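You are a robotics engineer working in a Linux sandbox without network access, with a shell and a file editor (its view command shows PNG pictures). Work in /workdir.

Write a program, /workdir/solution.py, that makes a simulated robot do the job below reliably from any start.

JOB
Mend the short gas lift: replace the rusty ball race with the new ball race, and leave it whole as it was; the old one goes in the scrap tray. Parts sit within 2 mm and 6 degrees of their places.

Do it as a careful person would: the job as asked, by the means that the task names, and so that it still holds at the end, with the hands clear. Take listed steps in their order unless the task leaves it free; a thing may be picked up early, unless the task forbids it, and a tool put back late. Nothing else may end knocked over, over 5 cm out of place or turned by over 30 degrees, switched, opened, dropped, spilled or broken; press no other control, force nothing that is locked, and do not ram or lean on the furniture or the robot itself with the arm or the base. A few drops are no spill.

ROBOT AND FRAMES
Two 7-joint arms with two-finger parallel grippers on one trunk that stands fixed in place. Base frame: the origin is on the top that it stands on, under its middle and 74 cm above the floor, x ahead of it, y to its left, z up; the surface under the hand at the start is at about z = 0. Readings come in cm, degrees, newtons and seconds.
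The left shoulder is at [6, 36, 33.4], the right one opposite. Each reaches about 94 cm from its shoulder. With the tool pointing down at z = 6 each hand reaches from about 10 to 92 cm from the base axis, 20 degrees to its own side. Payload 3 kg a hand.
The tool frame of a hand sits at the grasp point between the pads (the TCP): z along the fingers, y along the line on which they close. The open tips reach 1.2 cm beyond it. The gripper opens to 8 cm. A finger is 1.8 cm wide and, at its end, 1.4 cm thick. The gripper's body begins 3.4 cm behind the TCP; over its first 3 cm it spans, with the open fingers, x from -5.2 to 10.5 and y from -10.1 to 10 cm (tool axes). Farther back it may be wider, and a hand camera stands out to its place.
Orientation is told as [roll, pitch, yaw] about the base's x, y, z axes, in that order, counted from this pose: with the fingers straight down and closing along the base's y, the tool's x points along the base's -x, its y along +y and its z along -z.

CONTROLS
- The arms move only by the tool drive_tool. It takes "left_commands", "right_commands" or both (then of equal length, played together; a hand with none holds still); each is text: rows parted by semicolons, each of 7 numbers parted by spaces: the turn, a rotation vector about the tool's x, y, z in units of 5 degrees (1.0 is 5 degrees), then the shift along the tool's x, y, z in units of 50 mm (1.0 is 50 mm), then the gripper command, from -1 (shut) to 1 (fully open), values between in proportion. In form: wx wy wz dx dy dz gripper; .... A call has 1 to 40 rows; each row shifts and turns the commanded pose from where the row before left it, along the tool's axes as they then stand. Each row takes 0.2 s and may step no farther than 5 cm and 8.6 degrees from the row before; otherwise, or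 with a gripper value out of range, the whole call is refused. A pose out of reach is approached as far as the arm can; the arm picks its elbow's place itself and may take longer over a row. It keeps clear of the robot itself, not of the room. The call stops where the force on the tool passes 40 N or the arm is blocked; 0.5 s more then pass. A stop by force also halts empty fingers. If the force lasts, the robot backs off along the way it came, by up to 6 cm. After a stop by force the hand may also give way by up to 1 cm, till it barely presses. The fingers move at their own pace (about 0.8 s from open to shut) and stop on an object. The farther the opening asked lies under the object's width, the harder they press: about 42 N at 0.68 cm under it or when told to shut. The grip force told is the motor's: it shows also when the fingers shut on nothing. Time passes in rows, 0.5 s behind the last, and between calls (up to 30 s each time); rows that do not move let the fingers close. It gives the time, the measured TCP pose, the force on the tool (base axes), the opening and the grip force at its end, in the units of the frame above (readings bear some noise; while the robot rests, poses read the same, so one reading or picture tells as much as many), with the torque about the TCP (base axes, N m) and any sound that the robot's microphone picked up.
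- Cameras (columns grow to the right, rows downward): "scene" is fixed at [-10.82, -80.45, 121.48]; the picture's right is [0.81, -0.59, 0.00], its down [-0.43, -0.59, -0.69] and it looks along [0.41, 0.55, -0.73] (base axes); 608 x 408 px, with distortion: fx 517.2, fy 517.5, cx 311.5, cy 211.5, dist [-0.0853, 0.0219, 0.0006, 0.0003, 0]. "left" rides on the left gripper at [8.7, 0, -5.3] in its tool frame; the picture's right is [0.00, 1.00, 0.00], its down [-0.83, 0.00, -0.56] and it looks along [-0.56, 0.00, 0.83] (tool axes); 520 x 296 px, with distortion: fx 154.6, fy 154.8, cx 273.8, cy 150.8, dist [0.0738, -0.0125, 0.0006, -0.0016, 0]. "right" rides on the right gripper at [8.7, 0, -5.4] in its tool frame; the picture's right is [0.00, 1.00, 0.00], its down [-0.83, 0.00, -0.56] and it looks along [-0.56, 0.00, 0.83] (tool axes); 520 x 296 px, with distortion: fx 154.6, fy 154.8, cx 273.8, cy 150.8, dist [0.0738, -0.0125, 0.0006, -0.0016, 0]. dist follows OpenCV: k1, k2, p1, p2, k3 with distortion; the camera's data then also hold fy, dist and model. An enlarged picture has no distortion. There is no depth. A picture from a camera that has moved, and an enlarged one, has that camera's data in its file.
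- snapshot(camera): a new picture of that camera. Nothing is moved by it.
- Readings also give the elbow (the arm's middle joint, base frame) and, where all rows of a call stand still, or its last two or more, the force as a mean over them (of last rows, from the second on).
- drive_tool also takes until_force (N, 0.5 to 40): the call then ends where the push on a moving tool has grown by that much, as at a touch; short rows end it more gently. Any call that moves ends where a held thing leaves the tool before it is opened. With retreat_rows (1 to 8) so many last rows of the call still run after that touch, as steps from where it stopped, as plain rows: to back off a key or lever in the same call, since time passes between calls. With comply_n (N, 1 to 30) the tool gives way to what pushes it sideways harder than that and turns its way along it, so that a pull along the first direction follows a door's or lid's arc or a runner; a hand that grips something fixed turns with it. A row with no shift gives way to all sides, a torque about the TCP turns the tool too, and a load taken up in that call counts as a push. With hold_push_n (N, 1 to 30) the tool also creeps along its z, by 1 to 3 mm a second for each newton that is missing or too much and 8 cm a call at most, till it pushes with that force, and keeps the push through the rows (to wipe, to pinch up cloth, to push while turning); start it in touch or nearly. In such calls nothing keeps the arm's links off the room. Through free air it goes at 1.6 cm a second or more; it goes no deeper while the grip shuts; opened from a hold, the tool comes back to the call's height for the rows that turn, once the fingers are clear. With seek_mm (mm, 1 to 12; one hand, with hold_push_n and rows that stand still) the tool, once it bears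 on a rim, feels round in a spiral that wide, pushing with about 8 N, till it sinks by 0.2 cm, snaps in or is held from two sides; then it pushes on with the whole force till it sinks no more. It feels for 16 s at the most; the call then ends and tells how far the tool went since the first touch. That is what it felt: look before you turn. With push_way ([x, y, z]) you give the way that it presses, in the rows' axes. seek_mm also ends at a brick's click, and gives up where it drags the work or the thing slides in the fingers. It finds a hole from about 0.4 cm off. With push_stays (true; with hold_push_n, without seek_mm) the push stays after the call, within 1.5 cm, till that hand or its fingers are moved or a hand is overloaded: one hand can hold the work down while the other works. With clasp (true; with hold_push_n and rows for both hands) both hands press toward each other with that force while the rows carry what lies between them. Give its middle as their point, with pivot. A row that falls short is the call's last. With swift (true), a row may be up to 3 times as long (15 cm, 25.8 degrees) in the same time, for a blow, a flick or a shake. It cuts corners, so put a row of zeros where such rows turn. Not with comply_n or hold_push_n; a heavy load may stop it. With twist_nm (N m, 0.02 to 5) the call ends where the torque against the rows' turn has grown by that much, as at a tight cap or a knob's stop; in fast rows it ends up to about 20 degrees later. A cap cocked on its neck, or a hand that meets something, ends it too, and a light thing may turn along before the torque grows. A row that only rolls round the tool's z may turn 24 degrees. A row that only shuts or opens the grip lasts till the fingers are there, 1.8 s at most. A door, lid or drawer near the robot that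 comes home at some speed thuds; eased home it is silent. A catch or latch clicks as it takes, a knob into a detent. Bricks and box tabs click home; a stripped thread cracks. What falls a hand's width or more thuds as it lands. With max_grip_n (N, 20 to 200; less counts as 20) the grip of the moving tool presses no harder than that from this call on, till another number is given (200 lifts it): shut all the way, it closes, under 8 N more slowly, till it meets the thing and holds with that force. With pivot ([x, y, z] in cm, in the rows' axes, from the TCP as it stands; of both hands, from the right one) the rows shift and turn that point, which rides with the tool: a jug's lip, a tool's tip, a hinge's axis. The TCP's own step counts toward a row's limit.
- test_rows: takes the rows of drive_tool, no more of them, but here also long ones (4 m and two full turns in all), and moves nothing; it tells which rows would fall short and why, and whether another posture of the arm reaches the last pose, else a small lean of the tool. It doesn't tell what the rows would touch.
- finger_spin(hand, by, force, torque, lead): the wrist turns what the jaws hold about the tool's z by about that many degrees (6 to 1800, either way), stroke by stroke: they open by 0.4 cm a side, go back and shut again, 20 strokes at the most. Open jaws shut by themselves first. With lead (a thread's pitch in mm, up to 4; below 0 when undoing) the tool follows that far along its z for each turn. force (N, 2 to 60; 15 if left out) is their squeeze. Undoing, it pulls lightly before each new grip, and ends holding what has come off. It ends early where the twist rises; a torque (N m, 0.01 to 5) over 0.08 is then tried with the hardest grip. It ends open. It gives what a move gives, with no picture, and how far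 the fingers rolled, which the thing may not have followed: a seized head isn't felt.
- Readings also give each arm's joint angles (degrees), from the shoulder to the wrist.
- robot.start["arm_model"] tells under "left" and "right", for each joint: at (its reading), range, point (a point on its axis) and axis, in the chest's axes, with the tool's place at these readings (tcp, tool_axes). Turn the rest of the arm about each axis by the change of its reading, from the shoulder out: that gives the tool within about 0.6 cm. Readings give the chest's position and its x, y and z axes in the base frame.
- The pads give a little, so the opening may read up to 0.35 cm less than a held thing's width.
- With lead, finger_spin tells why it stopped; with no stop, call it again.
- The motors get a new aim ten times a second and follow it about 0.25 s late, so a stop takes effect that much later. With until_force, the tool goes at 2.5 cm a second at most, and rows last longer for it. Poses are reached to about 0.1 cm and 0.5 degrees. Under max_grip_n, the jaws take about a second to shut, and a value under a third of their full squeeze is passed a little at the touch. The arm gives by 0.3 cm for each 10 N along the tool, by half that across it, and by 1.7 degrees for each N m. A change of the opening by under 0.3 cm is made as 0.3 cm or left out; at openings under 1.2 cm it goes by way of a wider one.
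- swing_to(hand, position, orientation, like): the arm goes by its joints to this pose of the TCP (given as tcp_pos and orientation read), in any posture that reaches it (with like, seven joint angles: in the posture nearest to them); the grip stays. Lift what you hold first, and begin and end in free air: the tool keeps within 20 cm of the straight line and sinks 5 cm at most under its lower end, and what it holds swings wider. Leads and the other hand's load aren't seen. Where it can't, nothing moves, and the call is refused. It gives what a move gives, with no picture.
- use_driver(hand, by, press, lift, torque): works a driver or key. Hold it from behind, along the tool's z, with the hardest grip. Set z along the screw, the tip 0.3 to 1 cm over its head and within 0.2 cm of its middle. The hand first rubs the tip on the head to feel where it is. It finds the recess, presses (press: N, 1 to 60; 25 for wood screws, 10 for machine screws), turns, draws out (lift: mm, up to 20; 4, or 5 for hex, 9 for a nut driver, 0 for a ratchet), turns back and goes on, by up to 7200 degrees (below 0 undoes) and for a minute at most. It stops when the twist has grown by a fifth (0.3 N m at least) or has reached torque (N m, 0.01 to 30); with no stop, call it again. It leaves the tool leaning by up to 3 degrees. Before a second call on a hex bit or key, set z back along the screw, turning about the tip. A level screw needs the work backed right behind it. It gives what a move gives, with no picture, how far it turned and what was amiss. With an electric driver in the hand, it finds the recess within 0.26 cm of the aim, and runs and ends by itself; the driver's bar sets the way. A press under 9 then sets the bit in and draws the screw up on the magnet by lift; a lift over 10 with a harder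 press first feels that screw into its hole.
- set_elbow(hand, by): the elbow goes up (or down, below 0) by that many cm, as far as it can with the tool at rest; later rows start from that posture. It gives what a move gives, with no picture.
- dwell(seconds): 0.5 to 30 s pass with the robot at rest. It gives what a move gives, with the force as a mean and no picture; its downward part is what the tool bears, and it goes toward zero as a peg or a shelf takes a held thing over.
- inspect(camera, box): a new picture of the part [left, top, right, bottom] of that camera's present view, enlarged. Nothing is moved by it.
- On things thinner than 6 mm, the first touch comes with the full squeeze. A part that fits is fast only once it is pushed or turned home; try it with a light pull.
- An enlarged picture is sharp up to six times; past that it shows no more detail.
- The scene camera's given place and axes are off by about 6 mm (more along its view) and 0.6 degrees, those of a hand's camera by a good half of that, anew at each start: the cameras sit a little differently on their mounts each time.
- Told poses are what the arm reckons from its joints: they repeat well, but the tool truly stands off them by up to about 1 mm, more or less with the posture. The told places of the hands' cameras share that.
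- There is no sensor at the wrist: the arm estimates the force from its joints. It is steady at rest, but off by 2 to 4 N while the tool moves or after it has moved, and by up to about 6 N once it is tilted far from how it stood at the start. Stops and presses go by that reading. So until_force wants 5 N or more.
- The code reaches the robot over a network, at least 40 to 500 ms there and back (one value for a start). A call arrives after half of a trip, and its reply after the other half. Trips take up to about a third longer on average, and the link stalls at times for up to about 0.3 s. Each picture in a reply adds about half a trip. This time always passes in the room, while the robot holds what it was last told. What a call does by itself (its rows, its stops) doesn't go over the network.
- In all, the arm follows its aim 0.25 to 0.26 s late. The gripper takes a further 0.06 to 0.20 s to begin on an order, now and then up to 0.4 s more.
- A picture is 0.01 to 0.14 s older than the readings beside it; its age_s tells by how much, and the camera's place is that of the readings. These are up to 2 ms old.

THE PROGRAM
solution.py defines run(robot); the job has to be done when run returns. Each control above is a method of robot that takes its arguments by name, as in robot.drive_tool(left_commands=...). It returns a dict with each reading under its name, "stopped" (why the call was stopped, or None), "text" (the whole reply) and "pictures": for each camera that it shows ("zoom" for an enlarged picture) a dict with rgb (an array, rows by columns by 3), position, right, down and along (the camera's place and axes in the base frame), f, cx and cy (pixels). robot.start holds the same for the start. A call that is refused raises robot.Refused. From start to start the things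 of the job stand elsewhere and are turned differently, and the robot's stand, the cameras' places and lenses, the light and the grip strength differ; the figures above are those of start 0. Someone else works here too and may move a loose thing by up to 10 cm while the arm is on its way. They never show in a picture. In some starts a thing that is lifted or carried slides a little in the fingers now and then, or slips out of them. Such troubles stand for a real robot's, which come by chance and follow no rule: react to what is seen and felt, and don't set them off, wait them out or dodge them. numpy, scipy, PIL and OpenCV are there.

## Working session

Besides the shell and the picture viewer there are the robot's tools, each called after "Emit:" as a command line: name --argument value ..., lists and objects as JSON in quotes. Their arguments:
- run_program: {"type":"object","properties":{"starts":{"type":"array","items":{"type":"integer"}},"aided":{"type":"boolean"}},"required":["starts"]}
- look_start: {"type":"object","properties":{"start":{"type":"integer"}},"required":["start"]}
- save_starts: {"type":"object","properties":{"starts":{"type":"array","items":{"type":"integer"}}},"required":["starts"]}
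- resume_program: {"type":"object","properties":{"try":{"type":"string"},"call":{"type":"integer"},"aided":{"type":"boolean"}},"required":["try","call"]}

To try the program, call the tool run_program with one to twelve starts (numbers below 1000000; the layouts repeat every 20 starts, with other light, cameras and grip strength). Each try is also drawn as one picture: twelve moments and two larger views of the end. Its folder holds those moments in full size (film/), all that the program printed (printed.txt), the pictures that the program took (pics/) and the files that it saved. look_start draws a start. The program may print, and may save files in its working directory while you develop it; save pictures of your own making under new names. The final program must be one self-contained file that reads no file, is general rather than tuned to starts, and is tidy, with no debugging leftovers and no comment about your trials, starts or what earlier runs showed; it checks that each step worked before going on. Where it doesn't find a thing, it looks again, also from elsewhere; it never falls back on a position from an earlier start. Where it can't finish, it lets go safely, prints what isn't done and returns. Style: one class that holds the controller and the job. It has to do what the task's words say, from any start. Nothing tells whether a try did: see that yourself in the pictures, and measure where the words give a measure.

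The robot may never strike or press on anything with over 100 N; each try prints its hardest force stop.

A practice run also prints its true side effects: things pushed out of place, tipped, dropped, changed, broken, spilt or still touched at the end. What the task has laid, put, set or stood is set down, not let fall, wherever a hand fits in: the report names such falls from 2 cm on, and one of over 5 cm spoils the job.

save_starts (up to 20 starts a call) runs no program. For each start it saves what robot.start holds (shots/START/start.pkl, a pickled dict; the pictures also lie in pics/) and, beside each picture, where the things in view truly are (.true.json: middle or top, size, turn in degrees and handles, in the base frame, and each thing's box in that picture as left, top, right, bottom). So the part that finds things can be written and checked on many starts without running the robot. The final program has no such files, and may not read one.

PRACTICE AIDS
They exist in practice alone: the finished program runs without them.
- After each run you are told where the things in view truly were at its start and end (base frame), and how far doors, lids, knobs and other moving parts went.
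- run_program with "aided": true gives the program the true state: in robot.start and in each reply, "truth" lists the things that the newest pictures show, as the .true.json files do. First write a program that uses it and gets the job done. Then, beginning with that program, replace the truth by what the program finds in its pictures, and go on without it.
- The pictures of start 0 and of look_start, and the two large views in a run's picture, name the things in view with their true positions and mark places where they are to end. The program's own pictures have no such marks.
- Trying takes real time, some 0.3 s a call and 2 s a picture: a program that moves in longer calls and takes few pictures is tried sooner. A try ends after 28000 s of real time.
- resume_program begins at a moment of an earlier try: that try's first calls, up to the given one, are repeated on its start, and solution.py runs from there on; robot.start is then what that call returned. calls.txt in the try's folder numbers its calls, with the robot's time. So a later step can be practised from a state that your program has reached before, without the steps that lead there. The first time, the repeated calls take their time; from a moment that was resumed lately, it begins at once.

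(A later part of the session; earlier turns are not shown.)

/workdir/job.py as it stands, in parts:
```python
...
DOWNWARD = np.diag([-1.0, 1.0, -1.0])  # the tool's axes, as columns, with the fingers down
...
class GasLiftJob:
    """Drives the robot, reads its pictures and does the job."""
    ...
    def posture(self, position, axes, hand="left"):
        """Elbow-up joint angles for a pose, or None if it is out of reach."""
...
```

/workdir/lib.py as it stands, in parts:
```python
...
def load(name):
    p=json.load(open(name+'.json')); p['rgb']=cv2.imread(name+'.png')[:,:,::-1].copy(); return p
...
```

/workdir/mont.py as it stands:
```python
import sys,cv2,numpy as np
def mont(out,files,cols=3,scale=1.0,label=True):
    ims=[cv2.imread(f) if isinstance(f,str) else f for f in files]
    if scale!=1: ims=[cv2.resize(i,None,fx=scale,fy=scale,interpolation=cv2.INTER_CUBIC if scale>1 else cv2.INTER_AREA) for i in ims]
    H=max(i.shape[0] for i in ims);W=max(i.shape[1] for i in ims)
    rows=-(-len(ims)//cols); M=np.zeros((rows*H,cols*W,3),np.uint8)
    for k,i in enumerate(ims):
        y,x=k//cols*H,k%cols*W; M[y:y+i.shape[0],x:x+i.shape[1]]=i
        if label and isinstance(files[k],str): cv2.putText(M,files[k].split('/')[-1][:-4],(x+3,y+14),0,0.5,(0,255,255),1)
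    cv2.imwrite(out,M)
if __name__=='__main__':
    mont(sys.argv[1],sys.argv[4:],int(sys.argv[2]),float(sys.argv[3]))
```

```bash
cd /workdir && grep -v '^$' runs/029_start8/printed.txt | grep -v ' drive \| swing ' | cut -c1-200; grep -v '^$' runs/029_start2/printed.txt | cut -c1-180 | sed -n '/upper thrust washer \[/,$p' | head -210
```

```text
t=7.2   calibrated True 0.99 [-0.28  0.02  0.26]
t=7.2   scan v005 retaining cap 0.57 [ 31.8 -21.9  22.2] [0. 0. 1.] 0.1s
t=7.2   fit v006 retaining cap [ 32.11 -22.09  21.87]  score 0.68 met 0.94 col 1.00 ERR [ 0.11 -0.09 -0.13] tilt 0
t=9.6   scan v007 new ball race 0.59 [24.1 -9.2  1. ] [0. 0. 1.] 0.0s
t=9.6   fit v008 new ball race [24.06 -9.03  1.83]  score 0.72 met 0.86 col 0.89 ERR [ 0.06 -0.03 -0.17] tilt 0
t=9.6   scan v009 scrap tray 0.43 [27.1 -0.2  0.9] [1. 0. 0.] 2.9s
t=9.6   fit v010 scrap tray [27.34  0.29  0.5 ] [ 0.989 -0.146  0.02 ] score 0.71 met 1.00 col 1.00 ERR [ 0.54  0.29 -1.7 ] tilt 0
Done: find the lift, the new race and the tray.
t=15.0   fit v011 retaining cap [ 32.04 -21.95  21.94]  score 0.68 met 0.95 col 1.00 ERR [ 0.04  0.05 -0.06] tilt 0
t=23.9   fit v012 end washer [ 31.99 -21.96  20.96]  score 0.50 met 0.84 col 0.86 ERR [-0.01  0.04 -0.04] tilt 0
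t=34.4   fit v014 retaining cap [33.59 -7.    1.52]  score 0.67 met 0.90 col 0.97 ERR [ 0.09  0.   -0.18] tilt 0
t=39.3   fit v015 end washer [ 32.02 -21.92  20.92]  score 0.50 met 0.84 col 0.86 ERR [ 0.02  0.08 -0.08] tilt 0
t=46.8   fit v016 nylon washer [ 31.98 -21.93  20.59]  score 0.68 met 0.86 col 1.00 ERR [-0.02  0.07 -0.01] tilt 0
t=57.4   fit v018 end washer [36.45 -2.    1.06]  score 0.72 met 0.97 col 1.00 ERR [ 0.05 -0.   -0.04] tilt 0
t=63.1   fit v019 nylon washer [ 31.96 -21.94  20.61]  score 0.73 met 0.88 col 1.00 ERR [-0.04  0.06  0.01] tilt 0
t=71.6   fit v020 outer tube [ 31.96 -21.96  15.44]  score 0.60 met 0.82 col 0.91 ERR [-0.04  0.04 -0.06] tilt 0
t=82.4   fit v022 nylon washer [36.43  3.45  1.  ]  score 0.74 met 0.90 col 1.00 ERR [ 0.03  0.05 -0.1 ] tilt 0
t=87.5   fit v023 outer tube [ 32.   -21.96  15.43]  score 0.61 met 0.82 col 0.91 ERR [-0.    0.04 -0.07] tilt 0
t=100.4   fit v024 upper thrust washer [ 32.12 -21.97  19.88]  score 0.58 met 0.74 col 0.97 ERR [ 0.02  0.03 -0.12] tilt 0
t=112.6   fit v026 outer tube [40.   14.01  4.91] [0.002 0.005 1.   ] score 0.60 met 0.86 col 1.00 ERR [ 0.    0.01 -0.09] tilt 0
t=117.5   fit v027 upper thrust washer [ 32.05 -21.98  20.01]  score 0.43 met 0.78 col 1.00 ERR [-0.05  0.02  0.01] tilt 0
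t=125.7   nofit v028 rusty ball race score 0.32 met 0.52
t=125.7   nofit v029 rusty ball race score 0.32 met 0.51
t=136.2   fit v031 upper thrust washer [29.06 -9.02  1.02]  score 0.61 met 0.83 col 1.00 ERR [-0.04 -0.02 -0.08] tilt 0
t=141.0   fit v032 rusty ball race [ 31.95 -21.96  19.31]  score 0.33 met 0.54 col 0.86 ERR [-0.05  0.04 -0.39] tilt 0
t=149.8   fit v033 lower thrust washer [ 32.   -21.94  19.22]  score 0.47 met 0.79 col 1.00 ERR [-0.    0.06 -0.08] tilt 0
Done: take the lift apart.
t=151.9   fit v034 scrap tray [27.27 -0.06  0.35] [ 0.989 -0.14   0.044] score 0.75 met 0.92 col 1.00 ERR [ 0.47 -0.06 -1.85] tilt 0
t=161.1   fit v036 scrap tray [26.81  0.67  0.99] [ 0.99  -0.142  0.022] score 0.46 met 0.56 col 1.00 ERR [ 0.01  0.67 -1.21] tilt 0
t=162.5   nofit v037 scrap tray score 0.40 met 0.83
t=174.6   scan v038 scrap tray 0.23 [ 51.8 -41.3   0.5] [1. 0. 0.] 1.0s
t=174.6   nofit v039 scrap tray score 0.30 met 0.35
t=178.3   scan v040 scrap tray 0.27 [64.9 10.7  3.2] [1. 0. 0.] 3.8s
t=178.3   nofit v041 scrap tray score 0.30 met 0.35
t=185.5   scan v042 scrap tray 0.21 [49.7 14.   1. ] [0.87 0.5  0.  ] 4.9s
t=185.5   nofit v043 scrap tray score 0.23 met 0.32
t=193.1   scan v044 scrap tray 0.28 [65.8 12.4  2.1] [1. 0. 0.] 5.0s
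t=193.1   nofit v045 scrap tray score 0.31 met 0.37
Stopping, as the scrap tray was not found.
Not done: put the rusty race in the scrap tray.
Not done: put the lift together with the new race.
Not done: check that the rusty race is still in the tray.
t=101.1   fit v024 upper thrust washer [ 32.17 -22.    19.9 ]  score 0.62 met 0.70 col 0.97 ERR [ 0.17 -0.   -0.1 ] tilt 0
t=102.2 #80 swing [32.15, -21.94, 34.33] [-0.1, 0.2, -0.1] F [0.9, 1.3, -3.1] w 4.8  
t=104.7 #82 swing [41.04, 17.57, 34.32] [-0.1, 0.2, -0.1] F [0.1, 0.1, -2.8] w 4.8  
t=108.2 #83 drive [41.03, 17.51, 11.49] [-0.1, 0.2, -0.1] F [-0.2, 2.5, -3.0] w 4.8  
t=110.9 #84 drive [41.06, 17.5, 9.11] [-0.1, 0.2, -0.1] F [0.9, 2.5, -2.7] w 4.8 {'until_force': 6} TOUCH
t=111.9 #85 drive [41.07, 17.49, 9.11] [-0.1, 0.2, -0.1] F [0.6, 2.5, -1.1] w 6.0  
t=113.4 #86 drive [40.99, 17.52, 13.61] [-0.1, 0.2, -0.1] F [0.6, 0.5, -1.1] w 6.0  
t=113.4   fit v026 outer tube [41.08 17.5   4.91] [ 0.004 -0.003  1.   ] score 0.66 met 0.79 col 1.00 ERR [ 0.08  0.   -0.09] tilt 0
t=114.8 #88 drive [40.98, 17.53, 15.63] [-0.1, 0.2, -0.1] F [0.4, 1.4, -1.7] w 6.0  
t=116.2 #89 drive [40.99, 17.54, 26.44] [-0.1, 0.2, -0.1] F [-0.1, 0.8, -1.4] w 6.0  
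t=118.5 #90 swing [32.02, -21.95, 26.38] [0.0, 0.2, -0.1] F [1.1, 2.5, -1.8] w 6.0  
t=118.5   fit v027 upper thrust washer [ 32.12 -21.97  20.01]  score 0.45 met 0.77 col 1.00 ERR [0.12 0.03 0.01] tilt 0
t=119.8 #92 drive [32.05, -21.93, 26.38] [-0.1, 0.2, -0.1] F [1.0, 2.5, -2.0] w 3.7  
t=120.6 #93 drive [32.05, -21.93, 26.39] [-0.1, 0.2, -0.1] F [1.1, 2.5, -1.7] w 3.7  
t=123.4 #94 drive [32.07, -21.97, 21.19] [-0.1, 0.2, -0.1] F [-0.4, 2.9, -1.3] w 3.7 {'until_force': 8} 
t=124.4 #95 drive [32.07, -21.97, 21.19] [-0.1, 0.2, -0.1] F [-0.5, 2.8, -1.1] w 2.35  
t=125.6 #96 drive [32.15, -21.99, 23.31] [-0.1, 0.2, -0.1] F [-1.0, 2.0, -2.0] w 2.35  
t=126.7 #97 drive [32.08, -21.93, 26.56] [0.0, 0.2, -0.1] F [0.7, 2.4, -1.9] w 2.35  
t=126.7   fit v028 rusty ball race [ 32.07 -21.94  19.28]  score 0.35 met 0.53 col 0.86 ERR [ 0.07  0.06 -0.42] tilt 0
t=128.9 #100 swing [28.53, -5.94, 26.45] [-0.1, 0.2, -0.1] F [-0.9, 1.3, -1.8] w 2.35  
t=132.2 #101 drive [28.48, -6.0, 4.5] [-0.1, 0.2, -0.1] F [1.0, 1.7, -1.6] w 2.33  
t=134.9 #102 drive [28.54, -6.06, 2.16] [-0.1, 0.2, -0.1] F [0.8, 1.9, -0.9] w 2.3 {'until_force': 6} TOUCH
t=135.8 #103 drive [28.51, -6.02, 2.16] [-0.1, 0.2, -0.1] F [0.7, 2.1, -1.3] w 3.5  
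t=137.4 #104 drive [28.52, -5.99, 6.7] [-0.1, 0.2, -0.1] F [0.5, 2.7, -2.0] w 3.5  
t=137.4   fit v030 upper thrust washer [28.5  -6.01  1.03]  score 0.63 met 0.87 col 1.00 ERR [ 0.1  -0.01 -0.07] tilt 0
t=138.9 #106 drive [28.47, -5.98, 8.68] [-0.1, 0.2, -0.1] F [0.6, 1.0, -0.4] w 3.5  
t=140.7 #107 drive [28.47, -6.03, 26.44] [-0.1, 0.2, -0.1] F [-0.5, 2.0, -1.9] w 3.5  
t=142.5 #108 swing [32.08, -21.98, 26.42] [0.0, 0.2, -0.1] F [-0.3, 1.7, -1.3] w 3.5  
t=142.5   fit v031 rusty ball race [ 32.12 -21.93  19.21]  score 0.34 met 0.51 col 0.86 ERR [ 0.12  0.07 -0.49] tilt 0
t=143.9 #110 drive [32.08, -21.98, 26.38] [-0.1, 0.2, -0.1] F [-0.1, 1.9, -1.0] w 3.8  
t=144.7 #111 drive [32.08, -21.98, 26.38] [-0.1, 0.2, -0.1] F [-0.1, 1.8, -1.0] w 3.8  
t=147.7 #112 drive [32.13, -21.96, 20.68] [-0.1, 0.2, -0.1] F [0.0, 1.1, 0.1] w 3.8 {'until_force': 8} 
t=148.7 #113 drive [32.13, -21.96, 20.67] [-0.1, 0.2, -0.1] F [0.2, 1.2, 0.0] w 2.38  
t=149.9 #114 drive [32.08, -21.9, 22.88] [-0.1, 0.2, -0.1] F [-1.7, 0.1, -1.6] w 2.38  
t=151.1 #115 drive [32.08, -21.92, 26.58] [0.0, 0.2, -0.1] F [0.4, 1.6, -2.3] w 2.38  
t=151.1   fit v032 lower thrust washer [ 32.11 -21.93  19.23]  score 0.46 met 0.75 col 1.00 ERR [ 0.11  0.07 -0.07] tilt 0
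Done: take the lift apart.
t=153.0 #117 swing [35.41, 0.31, 26.58] [-0.1, 0.2, -0.1] F [0.3, 1.3, -1.2] w 2.38  
t=153.0   fit v033 scrap tray [35.45 -0.04  0.63] [-0.002 -1.     0.021] score 0.75 met 0.99 col 1.00 ERR [ 0.45 -0.04 -1.57] tilt 0
t=154.2 #120 swing [35.45, -0.07, 26.56] [-0.1, 0.2, -0.1] F [-0.5, 1.9, -1.0] w 2.38  
t=157.0 #121 drive [35.49, -0.02, 9.98] [-0.1, 0.2, -0.1] F [0.8, 1.8, -2.1] w 2.23  
t=157.0   fit v035 scrap tray [35.56  0.04  1.53] [-0.005 -1.     0.007] score 0.66 met 0.91 col 1.00 ERR [ 0.56  0.04 -0.67] tilt 0
t=158.4 #123 drive [35.52, -0.02, 5.6] [-0.1, 0.2, -0.1] F [0.2, 1.3, -0.6] w 2.23  
t=158.4   fit v036 scrap tray [3.515e+01 3.000e-02 2.000e+00] [ 0.003 -1.     0.001] score 0.49 met 0.78 col 0.88 ERR [ 0.15  0.03 -0.2 ] tilt 0
t=159.3 #125 drive [35.17, 0.04, 4.9] [-0.1, 0.2, -0.1] F [0.8, 1.6, -0.3] w 2.23  
t=161.8 #126 drive [35.14, 0.01, 2.61] [-0.1, 0.2, -0.1] F [-1.0, 1.5, -1.4] w 2.23 {'until_force': 6} TOUCH
t=162.8 #127 drive [35.14, 0.01, 2.61] [-0.1, 0.2, -0.1] F [-1.0, 1.5, -1.4] w 3.52  
t=164.4 #128 drive [35.17, 0.02, 7.12] [-0.1, 0.2, -0.1] F [0.1, 1.4, -2.2] w 3.52  
t=165.6 #129 drive [35.19, 0.0, 9.12] [-0.1, 0.2, -0.1] F [0.6, 1.1, -1.8] w 3.52  
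t=167.4 #130 drive [35.13, 0.03, 26.43] [0.0, 0.2, -0.1] F [-0.7, 1.9, -2.7] w 3.52  
t=167.4   fit v037 rusty ball race [3.52e+01 1.00e-02 1.42e+00]  score 0.65 met 0.79 col 1.00 ERR [ 0.1   0.01 -0.18] tilt 0
t=167.4   fit v038 scrap tray [35.16 -0.14  1.32] [-0.    -1.     0.012] score 0.70 met 1.00 col 1.00 ERR [ 0.16 -0.14 -0.88] tilt 0
Done: put the rusty race in the scrap tray.
t=169.7 #133 swing [32.07, -21.97, 26.4] [0.1, 0.0, 0.0] F [0.7, 2.9, -1.7] w 3.52  
t=169.7   nofit v039 upper thrust washer score 0.15 met -1.00
t=169.7   fit v039 lower thrust washer [ 32.08 -21.92  19.24]  score 0.45 met 0.75 col 1.00 ERR [ 0.08  0.08 -0.06] tilt 0
t=171.6 #135 swing [24.05, -9.02, 26.4] [-0.1, -0.1, 0.1] F [0.9, 1.8, -0.9] w 3.52  
t=171.6   fit v040 new ball race [24.1  -8.98  1.84]  score 0.75 met 0.85 col 0.89 ERR [ 0.1   0.02 -0.16] tilt 0
t=172.8 #138 drive [24.07, -9.06, 26.39] [0.1, 0.0, 0.1] F [0.8, 1.9, -0.9] w 3.52  
t=175.4 #139 drive [24.13, -9.03, 11.82] [0.1, 0.0, 0.1] F [-1.2, 2.1, -0.5] w 3.52  
t=175.4   fit v042 new ball race [24.13 -8.99  1.87]  score 0.76 met 0.92 col 0.89 ERR [ 0.13  0.01 -0.13] tilt 0
t=177.0 #141 drive [24.18, -9.03, 5.62] [0.1, 0.0, 0.1] F [0.0, 1.6, 0.6] w 3.52  
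t=177.0   fit v043 new ball race [24.09 -8.99  1.89]  score 0.66 met 0.93 col 0.86 ERR [ 0.09  0.01 -0.11] tilt 0
t=178.1 #143 drive [24.17, -9.01, 5.65] [0.0, 0.0, 0.1] F [0.1, 1.5, 0.6] w 3.52  
t=179.9 #144 drive [24.11, -8.96, 2.85] [0.0, 0.0, 0.1] F [-0.1, 1.3, 0.6] w 3.52 {'until_force': 8} 
t=181.1 #145 drive [24.11, -8.96, 2.85] [0.0, 0.0, 0.1] F [-0.3, 1.4, 0.8] w 2.38  
t=182.2 #146 drive [24.13, -8.98, 4.89] [0.1, 0.0, 0.1] F [0.4, 1.0, -1.4] w 2.38  
t=184.4 #147 drive [24.09, -8.95, 26.54] [0.1, 0.0, 0.1] F [0.5, 0.6, -2.7] w 2.38  
t=186.1 #148 swing [32.17, -21.96, 26.56] [0.0, 0.0, 0.1] F [-0.1, 2.2, -1.1] w 2.38  
t=186.1   fit v044 new ball race [ 32.18 -21.96  25.58] [-0.004  0.003  1.   ] score 0.55 met 0.84 col 0.86 ERR [ 0.18  0.04 -0.12] tilt 0
t=187.7 #150 drive [32.09, -22.0, 24.24] [0.1, 0.0, 0.1] F [0.1, 1.2, -0.7] w 2.38  
t=191.2 #151 drive [32.13, -22.01, 20.62] [0.0, 0.0, 0.1] F [1.0, -0.2, 0.1] w 2.38 {'until_force': 6} TOUCH
t=192.2 #152 drive [32.1, -21.97, 20.61] [0.1, 0.0, 0.1] F [1.3, -0.2, -1.5] w 3.67  
t=193.6 #153 drive [32.09, -21.9, 24.1] [0.1, 0.0, 0.1] F [-0.5, 1.9, -2.1] w 3.67  
The new ball race is on the rod.
t=194.8 #154 drive [32.06, -21.93, 26.11] [0.0, 0.0, 0.1] F [-0.5, 1.9, -1.5] w 3.67  
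t=195.6 #155 drive [32.06, -21.95, 26.45] [0.0, 0.0, 0.1] F [0.8, 2.2, -1.3] w 3.67  
t=195.6   nofit v045 upper thrust washer score 0.15 met -1.00
t=195.6   fit v045 new ball race [ 32.09 -21.97  19.59]  score 0.38 met 0.73 col 0.75 ERR [ 0.09  0.03 -0.11] tilt 0
t=197.5 #157 swing [28.48, -6.02, 26.42] [-0.1, -0.1, 0.1] F [-0.4, 1.8, -1.9] w 3.67  
t=197.5   fit v046 upper thrust washer [28.55 -6.01  0.82]  score 0.79 met 0.85 col 1.00 ERR [ 0.15 -0.01 -0.28] tilt 0
t=198.7 #160 drive [28.49, -6.05, 26.44] [0.0, 0.0, 0.1] F [-0.4, 1.8, -2.2] w 3.67  
t=201.3 #161 drive [28.58, -6.04, 10.89] [0.1, 0.0, 0.1] F [-0.6, 1.6, -1.1] w 3.67  
t=201.3   fit v048 upper thrust washer [28.51 -6.01  1.  ]  score 0.70 met 0.88 col 1.00 ERR [ 0.11 -0.01 -0.1 ] tilt 0
t=202.9 #163 drive [28.51, -6.02, 4.76] [0.1, 0.0, 0.0] F [0.9, 2.5, -0.9] w 3.67  
t=202.9   fit v049 upper thrust washer [28.48 -5.99  1.04]  score 0.61 met 0.89 col 1.00 ERR [ 0.08  0.01 -0.06] tilt 0
t=204.0 #165 drive [28.53, -5.98, 4.76] [0.0, 0.0, 0.1] F [1.3, 2.2, -0.7] w 3.67  
t=205.8 #166 drive [28.54, -6.0, 2.23] [0.0, 0.0, 0.0] F [-1.3, 2.3, -1.5] w 3.67 {'until_force': 8} 
t=206.8 #167 drive [28.53, -5.99, 2.23] [0.0, 0.0, 0.0] F [-1.5, 2.3, -1.3] w 2.3  
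t=207.9 #168 drive [28.49, -5.96, 4.15] [0.1, 0.0, 0.1] F [-0.2, 1.6, -1.6] w 2.3  
t=210.1 #169 drive [28.53, -5.95, 26.63] [0.0, 0.0, 0.0] F [1.9, 2.1, -2.5] w 2.3  
t=211.9 #170 swing [32.09, -21.99, 26.49] [0.0, -0.1, 0.0] F [0.9, 1.3, -0.6] w 2.3  
t=211.9   fit v050 upper thrust washer [ 32.14 -21.98  25.22] [-0.004 -0.001  1.   ] score 0.57 met 0.79 col 1.00 ERR [ 0.14  0.02 -0.08] tilt 0
t=213.5 #172 drive [32.03, -21.89, 24.41] [0.1, 0.0, 0.0] F [0.6, 2.0, -0.4] w 2.3  
t=217.0 #173 drive [32.06, -21.99, 21.24] [0.0, 0.0, 0.0] F [-0.1, 1.2, 0.4] w 2.23 {'until_force': 6} TOUCH
t=217.9 #174 drive [32.06, -21.99, 21.23] [0.0, 0.0, 0.0] F [0.4, 1.1, -0.6] w 3.73  
t=219.3 #175 drive [32.04, -21.98, 24.76] [0.0, 0.0, 0.0] F [-0.4, 0.0, -1.2] w 3.73  
The upper thrust washer is on the rod.
t=220.3 #176 drive [32.01, -21.94, 26.4] [0.0, 0.0, 0.0] F [-1.0, 0.6, -1.3] w 3.73  
t=221.1 #177 drive [32.01, -21.95, 26.38] [0.0, 0.0, 0.0] F [-0.8, 0.7, -1.2] w 3.73  
t=221.1   nofit v051 nylon washer score 0.13 met -1.00
t=221.1   fit v051 upper thrust washer [ 32.14 -21.98  20.  ]  score 0.47 met 0.79 col 1.00 ERR [ 0.14  0.02 -0.  ] tilt 0
t=223.6 #179 swing [41.09, 17.58, 26.45] [-0.1, -0.1, -0.2] F [-0.6, 0.4, -1.8] w 3.73  
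t=223.6   fit v052 outer tube [41.15 17.48  4.73] [ 0.006 -0.004  1.   ] score 0.63 met 0.82 col 1.00 ERR [ 0.15 -0.02 -0.27] tilt 0
t=225.1 #182 drive [41.1, 17.54, 26.44] [0.0, -0.1, -0.2] F [-0.4, 0.4, -1.9] w 6.22  
t=226.7 #183 drive [41.15, 17.5, 19.77] [0.0, 0.0, -0.2] F [-0.1, 1.3, -1.5] w 6.22  
t=226.7   fit v054 outer tube [41.11 17.48  4.83] [ 0.004 -0.004  1.   ] score 0.67 met 0.83 col 1.00 ERR [ 0.11 -0.02 -0.17] tilt 0
t=228.5 #185 drive [41.1, 17.52, 13.45] [0.0, -0.1, -0.2] F [0.5, 2.1, -1.6] w 6.22  
t=228.5   fit v055 outer tube [41.1  17.48  4.89] [ 0.004 -0.003  1.   ] score 0.68 met 0.82 col 1.00 ERR [ 0.1  -0.02 -0.11] tilt 0
t=229.5 #187 drive [41.09, 17.53, 13.47] [0.0, -0.1, -0.2] F [0.5, 2.2, -1.6] w 6.22  
t=231.9 #188 drive [41.08, 17.51, 9.0] [0.0, -0.1, -0.2] F [-0.5, 1.0, -1.2] w 6.22 {'until_force': 8} 
t=233.6 #189 drive [41.06, 17.51, 8.99] [0.0, -0.1, -0.2] F [-0.2, 0.6, -1.2] w 4.8  
t=234.7 #190 drive [41.02, 17.51, 11.02] [0.0, -0.1, -0.2] F [1.2, 0.6, -3.8] w 4.8  
t=236.9 #191 drive [41.07, 17.52, 34.36] [0.0, 0.0, -0.2] F [0.3, 0.9, -3.9] w 4.8  
t=239.8 #192 swing [32.2, -21.9, 34.39] [0.1, -0.2, 0.0] F [0.2, 1.2, -2.0] w 4.8  
t=239.8   fit v056 outer tube [ 32.19 -21.88  30.34] [-0.003  0.001  1.   ] score 0.68 met 0.86 col 1.00 ERR [ 0.09  0.02 -0.06] tilt 0
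t=242.0 #194 drive [32.15, -21.98, 32.06] [0.1, -0.2, 0.0] F [1.3, 1.6, -1.3] w 4.8  
t=248.2 #195 drive [32.14, -22.02, 19.48] [0.1, -0.2, 0.0] F [0.5, 0.3, -2.0] w 4.8 {'until_force': 6} TOUCH
t=249.1 #196 drive [32.14, -22.02, 19.49] [0.1, -0.2, 0.0] F [0.5, 0.5, -0.6] w 6.2  
t=250.5 #197 drive [32.16, -21.98, 22.99] [0.1, -0.2, 0.0] F [0.0, 0.5, -1.0] w 6.2  
The outer tube is on the rod.
t=251.7 #198 drive [32.13, -21.99, 24.96] [0.1, -0.2, 0.0] F [1.0, 1.2, -1.6] w 6.2  
t=252.5 #199 drive [32.14, -21.99, 26.48] [0.1, -0.2, 0.0] F [0.5, 1.6, -1.0] w 6.2  
t=252.5   fit v057 outer tube [ 32.14 -22.    15.42]  score 0.64 met 0.84 col 0.91 ERR [ 0.14  0.   -0.08] tilt 0
t=254.6 #201 swing [21.41, -3.97, 26.47] [0.0, -0.2, 0.0] F [-0.4, 1.5, -1.9] w 6.2  
t=254.6   fit v058 nylon washer [21.49 -4.01  0.88]  score 0.82 met 0.84 col 1.00 ERR [ 0.09 -0.01 -0.22] tilt 0
t=256.0 #204 drive [21.43, -3.99, 26.46] [0.1, -0.1, 0.0] F [-0.6, 1.3, -2.1] w 4.6  
t=258.6 #205 drive [21.52, -4.02, 10.97] [0.1, -0.1, 0.0] F [-0.9, 1.7, -0.7] w 4.6  
t=258.6   fit v060 nylon washer [21.48 -4.02  1.01]  score 0.78 met 0.88 col 1.00 ERR [ 0.08 -0.02 -0.09] tilt 0
t=260.2 #207 drive [21.55, -3.99, 4.76] [0.1, -0.1, 0.0] F [0.6, 3.0, -0.3] w 4.6  
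t=260.2   fit v061 nylon washer [21.45 -4.01  1.02]  score 0.68 met 0.92 col 1.00 ERR [ 0.05 -0.01 -0.08] tilt 0
t=261.3 #209 drive [21.54, -3.98, 4.74] [0.1, -0.1, 0.0] F [0.4, 2.8, -0.4] w 4.6  
t=263.1 #210 drive [21.46, -4.05, 2.14] [0.1, -0.2, 0.1] F [0.8, 2.1, -0.1] w 4.6 {'until_force': 8} 
t=264.3 #211 drive [21.5, -3.99, 2.14] [0.0, -0.2, 0.1] F [0.2, 1.6, -0.6] w 3.25  
t=265.5 #212 drive [21.5, -4.05, 4.16] [0.0, -0.2, 0.0] F [-0.1, 1.6, -1.5] w 3.25  
t=267.6 #213 drive [21.53, -3.97, 26.52] [0.1, -0.1, 0.1] F [-0.9, 1.6, -1.5] w 3.25  
t=269.6 #214 swing [32.11, -21.97, 26.52] [0.0, -0.2, 0.1] F [-0.6, 1.0, -2.0] w 3.25  
t=269.6   fit v062 nylon washer [ 32.05 -21.98  25.38] [0.001 0.001 1.   ] score 0.57 met 0.79 col 1.00 ERR [ 0.15  0.02 -0.02] tilt 0
t=271.2 #216 drive [32.18, -21.98, 24.37] [0.0, -0.2, 0.1] F [0.0, 0.9, -1.1] w 3.25  
t=274.1 #217 drive [32.14, -21.93, 21.68] [0.0, -0.2, 0.1] F [-0.8, 1.5, -0.4] w 3.25 {'until_force': 6} TOUCH
t=275.1 #218 drive [32.14, -21.93, 21.67] [0.0, -0.2, 0.1] F [-0.5, 1.6, -0.9] w 4.55  
t=276.5 #219 drive [32.13, -21.91, 25.24] [0.0, -0.2, 0.1] F [0.1, 0.8, -1.8] w 4.55  
The nylon washer is on the rod.
t=277.5 #220 drive [32.15, -21.96, 26.42] [0.0, -0.2, 0.1] F [0.4, 0.6, -1.6] w 4.55  
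t=278.3 #221 drive [32.15, -21.95, 26.4] [0.0, -0.2, 0.1] F [0.4, 0.6, -1.7] w 4.55  
t=278.3   fit v063 nylon washer [ 32.07 -21.96  20.63]  score 0.75 met 0.83 col 1.00 ERR [0.07 0.04 0.03] tilt 0
t=280.6 #223 swing [23.04, 1.48, 26.44] [-0.1, 0.1, 0.1] F [-0.3, 1.0, -2.3] w 4.55  
t=280.6   nofit v064 end washer score 0.30 met 0.86
t=281.7 #225 swing [21.04, 1.46, 26.42] [0.0, 0.1, 0.1] F [0.3, 1.1, -0.4] w 4.55  
t=281.7   scan v065 end washer 0.31 [23.3  1.5  1. ] [0. 0. 1.] 0.0s
t=281.7   nofit v066 end washer score 0.06 met -1.00
t=283.3 #228 swing [26.02, -5.98, 26.43] [0.2, 0.3, 0.1] F [-1.2, 2.4, -2.2] w 4.55  
t=283.3   scan v067 end washer 0.67 [23.   1.5  1. ] [0. 0. 1.] 0.1s
t=283.3   fit v068 end washer [23.03  1.44  1.06]  score 0.83 met 0.87 col 1.00 ERR [ 0.13  0.04 -0.04] tilt 0
t=284.9 #232 drive [25.99, -5.95, 26.43] [0.0, 0.2, 0.1] F [-1.2, 2.3, -2.1] w 3.95  
t=286.1 #233 swing [23.03, 1.39, 26.45] [-0.1, 0.1, 0.1] F [-0.1, 1.5, -0.8] w 3.95  
t=288.7 #234 drive [22.95, 1.42, 11.13] [0.1, 0.2, 0.1] F [0.2, -0.2, -0.3] w 3.95  
t=288.7   fit v070 end washer [23.02  1.45  1.06]  score 0.69 met 0.94 col 1.00 ERR [ 0.12  0.05 -0.04] tilt 0
t=290.3 #236 drive [23.06, 1.41, 4.86] [0.0, 0.2, 0.1] F [-0.7, 0.8, -1.5] w 3.95  
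t=290.3   fit v071 end washer [23.01  1.46  1.1 ]  score 0.67 met 0.96 col 1.00 ERR [ 0.11  0.06 -0.  ] tilt 0
t=291.5 #238 drive [23.05, 1.43, 4.87] [0.0, 0.2, 0.1] F [-0.8, 0.9, -1.5] w 3.95  
t=293.3 #239 drive [23.09, 1.46, 2.17] [0.0, 0.2, 0.0] F [-0.5, 2.3, -2.6] w 3.95 {'until_force': 8} 
t=294.2 #240 drive [23.08, 1.47, 2.18] [0.1, 0.2, 0.0] F [-0.4, 2.6, -2.1] w 2.65  
t=295.2 #241 drive [23.05, 1.46, 4.21] [0.0, 0.2, 0.1] F [0.0, 1.0, -2.5] w 2.65  
t=297.6 #242 drive [23.03, 1.45, 26.63] [0.1, 0.2, 0.1] F [1.2, 1.3, -2.3] w 2.65  
t=299.8 #243 swing [32.12, -21.93, 26.53] [0.0, 0.2, 0.0] F [0.2, 0.0, -1.0] w 2.65  
t=299.8   fit v072 end washer [ 32.12 -21.95  25.4 ] [-0.004  0.001  1.   ] score 0.60 met 0.80 col 1.00 ERR [ 0.12  0.05 -0.1 ] tilt 0
t=301.3 #245 drive [32.11, -21.95, 24.4] [0.0, 0.2, 0.0] F [-0.2, 1.0, -0.1] w 2.65  
t=304.2 #246 drive [32.09, -21.98, 22.02] [0.0, 0.1, 0.0] F [0.0, 1.2, -0.4] w 2.65 {'until_force': 6} TOUCH
t=305.2 #247 drive [32.09, -21.97, 22.0] [0.1, 0.2, 0.0] F [0.0, 1.3, -1.1] w 3.95  
t=306.6 #248 drive [32.09, -21.91, 25.51] [0.1, 0.2, 0.0] F [0.6, 1.7, -1.1] w 3.95  
The end washer is on the rod.
t=307.4 #249 drive [32.08, -21.9, 26.44] [0.0, 0.1, 0.0] F [0.8, 0.8, -1.5] w 3.95  
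t=308.1 #250 drive [32.08, -21.91, 26.43] [0.0, 0.2, 0.0] F [0.7, 0.9, -1.3] w 3.95  
t=308.1   fit v073 end washer [ 32.06 -21.98  20.95]  score 0.53 met 0.84 col 0.86 ERR [ 0.06  0.02 -0.05] tilt 0
t=310.3 #252 swing [26.03, -2.08, 26.47] [-0.2, -0.2, 0.0] F [-0.9, 1.1, -1.5] w 3.95  
t=310.3   fit v074 retaining cap [26.06 -2.09  1.22]  score 0.80 met 0.95 col 1.00 ERR [ 0.16  0.01 -0.48] tilt 0
t=311.9 #255 drive [26.06, -2.05, 26.47] [-0.1, 0.0, 0.0] F [-0.4, 0.9, -1.7] w 3.55  
t=314.5 #256 drive [26.02, -2.08, 10.87] [-0.1, 0.0, 0.0] F [0.5, 1.7, -0.6] w 3.55  
t=314.5   fit v076 retaining cap [26.05 -2.06  1.48]  score 0.79 met 0.96 col 1.00 ERR [ 0.15  0.04 -0.22] tilt 0
t=316.1 #258 drive [26.02, -2.02, 5.35] [-0.1, 0.0, 0.1] F [0.1, 1.7, -1.4] w 3.55  
t=316.1   fit v077 retaining cap [26.01 -2.05  1.56]  score 0.74 met 0.90 col 1.00 ERR [ 0.11  0.05 -0.14] tilt 0
t=317.2 #260 drive [26.01, -2.01, 5.37] [-0.1, 0.0, 0.0] F [0.3, 1.4, -1.2] w 3.55  
t=319.2 #261 drive [26.01, -2.04, 2.24] [-0.1, 0.0, 0.0] F [0.8, 1.5, -0.3] w 3.55 {'until_force': 8} 
t=320.2 #262 drive [26.01, -2.04, 2.25] [-0.1, 0.0, 0.0] F [0.8, 1.6, -0.3] w 2.33  
t=321.4 #263 drive [25.97, -1.97, 4.23] [-0.1, 0.0, 0.0] F [-0.3, 0.8, -0.8] w 2.33  
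t=323.6 #264 drive [26.01, -1.99, 26.61] [-0.1, 0.1, 0.0] F [1.5, 1.4, -1.7] w 2.33  
t=325.5 #265 swing [32.12, -21.95, 26.6] [-0.1, 0.2, 0.1] F [0.1, 0.8, -0.6] w 2.33  
t=325.5   fit v078 retaining cap [ 32.12 -21.96  25.95] [-0.037 -0.004  0.999] score 0.69 met 0.65 col 1.00 ERR [ 0.12  0.04 -0.05] tilt 0
t=327.0 #267 drive [32.13, -21.95, 24.47] [-0.1, 0.1, 0.1] F [-0.5, 0.6, -0.7] w 2.33  
t=329.2 #268 drive [32.14, -21.94, 22.74] [-0.1, 0.1, 0.1] F [-0.1, 1.7, 0.5] w 2.33 {'until_force': 6} TOUCH
t=330.9 #269 drive [32.14, -22.01, 22.7] [-0.3, 0.0, 0.1] F [-0.3, 5.2, 12.8] w 2.33 {'hold_push_n': 14} 
t=332.7 #270 drive [32.15, -21.97, 22.62] [-0.3, 0.0, 0.1] F [-2.0, 9.0, 19.2] w 2.33 {'hold_push_n': 20}  heard: snap
t=334.1 #271 drive [32.15, -21.96, 22.61] [-0.3, 0.0, 0.1] F [-0.3, 1.8, 0.2] w 3.62  
t=335.5 #272 drive [32.07, -21.9, 25.14] [-0.4, -0.1, 0.1] F [0.4, 1.0, -0.6] w 3.62  
The retaining cap is on the rod.
t=336.5 #273 drive [32.04, -21.85, 26.38] [-0.3, 0.0, 0.1] F [-0.9, 2.0, -1.0] w 3.62  
t=337.4 #274 drive [32.04, -21.86, 26.39] [-0.3, 0.0, 0.1] F [-0.8, 1.9, -1.3] w 3.62  
t=337.4   fit v079 retaining cap [ 32.16 -21.97  21.94]  score 0.67 met 0.88 col 1.00 ERR [ 0.16  0.03 -0.06] tilt 0
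Done: put the lift together with the new race.
t=339.5 #276 swing [35.17, 0.1, 26.42] [-0.2, 0.1, 0.1] F [0.3, 1.2, -0.9] w 3.62  
t=339.5   fit v080 rusty ball race [ 3.519e+01 -1.000e-02  1.430e+00]  score 0.67 met 0.81 col 1.00 ERR [ 0.09 -0.01 -0.17] tilt 0
t=339.5   fit v081 scrap tray [ 3.547e+01 -1.000e-02  6.500e-01] [-0.002 -1.     0.015] score 0.76 met 1.00 col 1.00 ERR [ 0.47 -0.01 -1.55] tilt 0
Done: check that the rusty race is still in the tray.
t=342.6 #279 drive [35.11, -0.0, 44.02] [-0.1, 0.1, 0.1] F [-1.2, 1.3, -1.6] w 3.62  
```

```bash
cd /workdir && python3 mont.py v/m1.png 3 0.9 runs/029_start8/v034.png runs/029_start8/v036.png runs/029_start8/v037.png runs/029_start2/v031.png runs/029_start8/v032.png runs/029_start2/v028.png runs/029_start2/v064.png runs/029_start2/v066.png runs/029_start2/v068.png
```

```text
(no output)
```

View /workdir/v/m1.png

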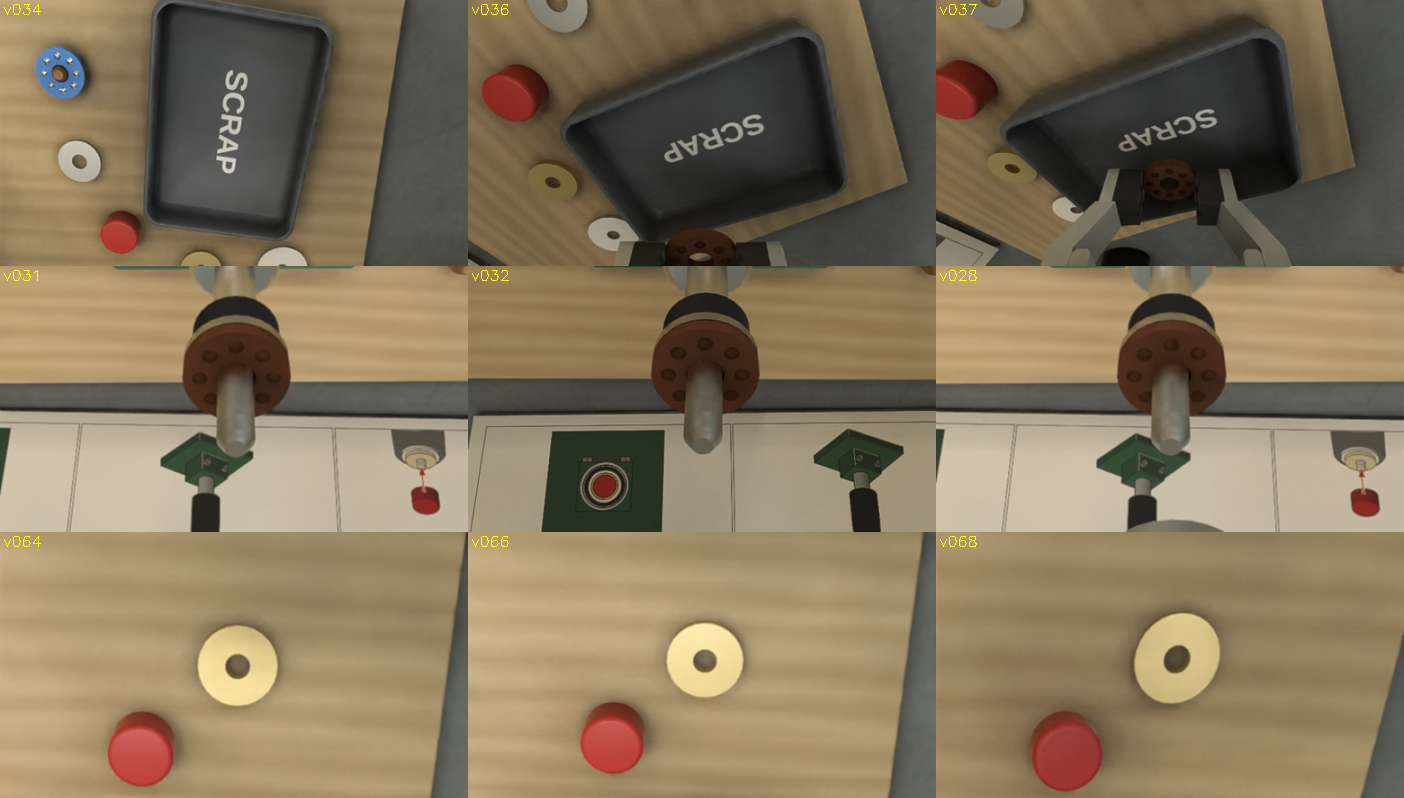

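```bash
cd /workdir && grep -v '^$' runs/029_start8/printed.txt | cut -c1-200 | sed -n '/v034/,/v040/p'; sed -n 116,140p runs/029_start8/calls.txt
```

```text
t=151.9   fit v034 scrap tray [27.27 -0.06  0.35] [ 0.989 -0.14   0.044] score 0.75 met 0.92 col 1.00 ERR [ 0.47 -0.06 -1.85] tilt 0
t=153.4 #121 drive [27.33, 0.31, 28.61] [0.1, 0.0, 0.0] F [1.0, 0.6, -0.4] w 2.38  
t=154.6 #122 drive [27.31, 0.35, 36.65] [0.1, 0.0, 0.0] F [1.3, 0.8, -1.1] w 2.38  
t=156.7 #123 swing [27.25, -0.03, 36.58] [-0.1, 0.0, 60.0] F [0.8, -0.4, -0.2] w 2.38  
t=161.1 #124 drive [27.25, -0.03, 9.71] [0.1, -0.1, 59.8] F [0.6, 0.0, 0.1] w 2.38  
t=161.1   fit v036 scrap tray [26.81  0.67  0.99] [ 0.99  -0.142  0.022] score 0.46 met 0.56 col 1.00 ERR [ 0.01  0.67 -1.21] tilt 0
t=162.5 #126 drive [26.82, 0.7, 5.05] [0.1, -0.1, 59.9] F [0.6, 0.4, -0.2] w 2.38  
t=162.5   nofit v037 scrap tray score 0.40 met 0.83
t=163.8 #128 drive [26.82, 0.66, 7.13] [0.1, -0.1, 59.8] F [1.2, 1.2, -0.4] w 2.38  
t=168.4 #129 drive [26.89, 0.64, 36.57] [0.1, 0.0, 60.0] F [1.0, 1.5, 0.2] w 2.38  
t=174.6 #130 swing [43.96, -22.02, 36.59] [-0.1, 0.2, 0.0] F [0.5, 0.0, -0.2] w 2.38  
t=174.6   scan v038 scrap tray 0.23 [ 51.8 -41.3   0.5] [1. 0. 0.] 1.0s
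t=174.6   nofit v039 scrap tray score 0.30 met 0.35
t=178.3 #133 swing [57.99, 10.01, 26.61] [0.0, -0.1, -0.2] F [0.0, -0.1, -0.5] w 2.38  
t=178.3   scan v040 scrap tray 0.27 [64.9 10.7  3.2] [1. 0. 0.] 3.8s
116 149.8 s drive_tool
117 149.8 s inspect
118 151.9 s swing_to
119 152.0 s inspect
120 152.1 s inspect
121 153.4 s drive_tool
122 154.6 s drive_tool
123 156.7 s swing_to
124 161.1 s drive_tool
125 161.2 s inspect
126 162.5 s drive_tool
127 162.5 s inspect
128 163.8 s drive_tool
129 168.4 s drive_tool
130 174.6 s swing_to
131 174.7 s inspect
132 175.8 s inspect
133 178.3 s swing_to
134 178.3 s inspect
135 182.3 s inspect
136 185.5 s swing_to
137 185.6 s inspect
138 190.6 s inspect
139 193.1 s swing_to
140 193.1 s inspect
```

```bash
cd /workdir && cat > p6.py <<'EOF'


def run(robot):
    j = GasLiftJob(robot)
    print(robot.start['left_joint angles'], robot.start['left_tcp_pos'], robot.start['left_orientation'], 'arm_model' in robot.start)
    import pickle
    for p in ((26.8, 0.7, 36.6), (26, -6, 36.6), (28, 12, 36.6)):
        a = j.posture(np.array(p), DOWNWARD) if 'arm_model' in robot.start else None
        print(p, a)
        try:
            r = robot.swing_to(hand='left', position=list(p), orientation=[0, 0, 0], **({'like': a.tolist()} if a is not None else {}))
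            print(r['text'][:300]); break
        except robot.Refused as e:
            print('refused', e)
    print('\n' * 2600)
EOF
cat job.py p6.py > solution.py; python3 - <<'EOF'
import pickle,numpy as np,job as J
class R: start=pickle.load(open('shots/8/start.pkl','rb'))
j=J.GasLiftJob(R)
for p in ((26.8,.7,36.6),(26,-6,36.6),(28,12,36.6),(44,-2,36.6),(44,16,26),(40,32,26)): print(p,j.posture(np.array(p),J.DOWNWARD))
print(R.start['arm_model']['left'])
EOF
```

```text
(26.8, 0.7, 36.6) [ 5.94927283e+01 -2.56400707e+01  5.42526998e-16  1.39751438e+02
  8.15989433e-03  6.58923966e+01  5.94596600e+01]
(26, -6, 36.6) [ 6.45386974e+01 -1.56147112e+01 -2.11108010e-16  1.30618021e+02
  7.89618756e-03  6.50004751e+01  6.45063283e+01]
(28, 12, 36.6) [ 4.74898889e+01 -4.23330670e+01  3.58635189e-17  1.51790608e+02
  8.04718491e-03  7.05462308e+01  4.74559653e+01]
(44, -2, 36.6) [ 4.50090722e+01 -3.11068506e+00 -2.34358133e-15  1.17139850e+02
  7.22389709e-03  6.59746720e+01  4.49777191e+01]
(44, 16, 26) [ 2.77726498e+01 -1.46569864e+01  2.25677488e-15  1.46313038e+02
  9.74533064e-03  4.83474963e+01  2.77385706e+01]
(40, 32, 26) [ 6.73492041e+00 -3.15033427e+01  7.07203502e-14  1.60826173e+02
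  1.00324677e-02  5.06806908e+01  6.69968722e+00]
{'at': [34.17, 8.85, 1.99, 81.74, -0.3, 89.44, 36.19], 'range': [[-164.0, 164.0], [-99.0, 99.0], [-164.0, 164.0], [6.0, 174.0], [-164.0, 164.0], [-33.0, 179.0], [-209.0, 119.0]], 'point': [[6.0, 36.0, 0.0], [6.0, 36.0, 0.0], [10.02, 33.27, 31.23], [16.6, 28.46, 29.96], [47.7, 5.8, 37.82], [47.7, 5.8, 37.82], [54.81, 0.61, 27.12]], 'axis': [[0.0, 0.0, -1.0], [0.5616, 0.8274, 0.0], [-0.1272, 0.0864, -0.9881], [0.5897, 0.8076, -0.0053], [-0.8076, 0.5897, 0.0101], [0.5897, 0.8076, 0.0], [0.0003, -0.0002, 1.0]], 'slides': [False, False, False, False, False, False, False], 'tcp': [54.8, 0.61, 17.12], 'tool_axes': [[-1.0, -0.001, 0.0003], [-0.001, 1.0, 0.0002], [-0.0003, 0.0002, -1.0]]}
```

Emit:
resume_program --try "029_start8" --call 129 --aided true

```text
start 8: the program ran to its end; ended at 169 s after 3 calls; force stops 0; side effects: lift race worn is still touched; picture: runs/030_start8/film.png
truly, at the start (base frame, cm): new ball race middle [24.0, -9.0, 2.0], turned -90.0 degrees; outer tube middle [32.0, -22.0, 15.5], turned -90.0 degrees; nylon washer middle [32.0, -22.0, 20.6], turned -90.0 degrees; end washer middle [32.0, -22.0, 21.0], turned -90.0 degrees; retaining cap middle [32.0, -22.0, 22.0], turned -90.0 degrees; lift scrap top [26.8, 0.0, 1.3], turned -8.0 degrees
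truly, at the end (base frame, cm): rubber bumper middle [32.0, -22.0, 18.5], turned -90.0 degrees; new ball race middle [24.0, -9.0, 2.0], turned -90.0 degrees; thrust washer middle [29.1, -9.0, 1.1], turned -91.0 degrees; outer tube middle [40.0, 14.0, 5.0], turned -90.0 degrees; nylon washer middle [36.4, 3.4, 1.1], turned -95.0 degrees; end washer middle [36.4, -2.0, 1.1], turned -92.0 degrees; retaining cap middle [33.5, -7.0, 1.7], turned -90.0 degrees; lift scrap top [26.8, 0.0, 1.3], turned -8.0 degrees; scrap tray middle [26.8, 0.0, 2.2], turned -8.0 degrees; clamped gas spring middle [32.0, -22.0, 11.6], turned -90.0 degrees; gas lift kit board middle [32.0, -22.0, 1.3], turned -90.0 degrees; gas lift leaflet middle [58.3, -15.5, 13.3], turned -89.0 degrees
```

```bash
cd /workdir && grep -v '^$' runs/030_start8/printed.txt | cut -c1-600
```

```text
[155.2, 70.3, -121.3, 134.3, 54.1, 96.7, 73.2] [26.87, 0.65, 36.53] [0.1, 0.0, 60.0] True
(26.8, 0.7, 36.6) [ 5.94854501e+01 -2.56575543e+01  2.13994410e-14  1.39766079e+02
  8.16013211e-03  6.58952393e+01  5.94752990e+01]
refused it found no way there; nothing moved
(26, -6, 36.6) [ 6.45305177e+01 -1.56294330e+01 -4.32414171e-16  1.30632524e+02
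  7.89676357e-03  6.50006941e+01  6.45210658e+01]
refused it found no way there; nothing moved
(28, 12, 36.6) [ 4.74827881e+01 -4.23575069e+01  1.23357295e-15  1.51805515e+02
  8.04656170e-03  7.05557636e+01  4.74717818e+01]
refused it found no way there; nothing moved
```

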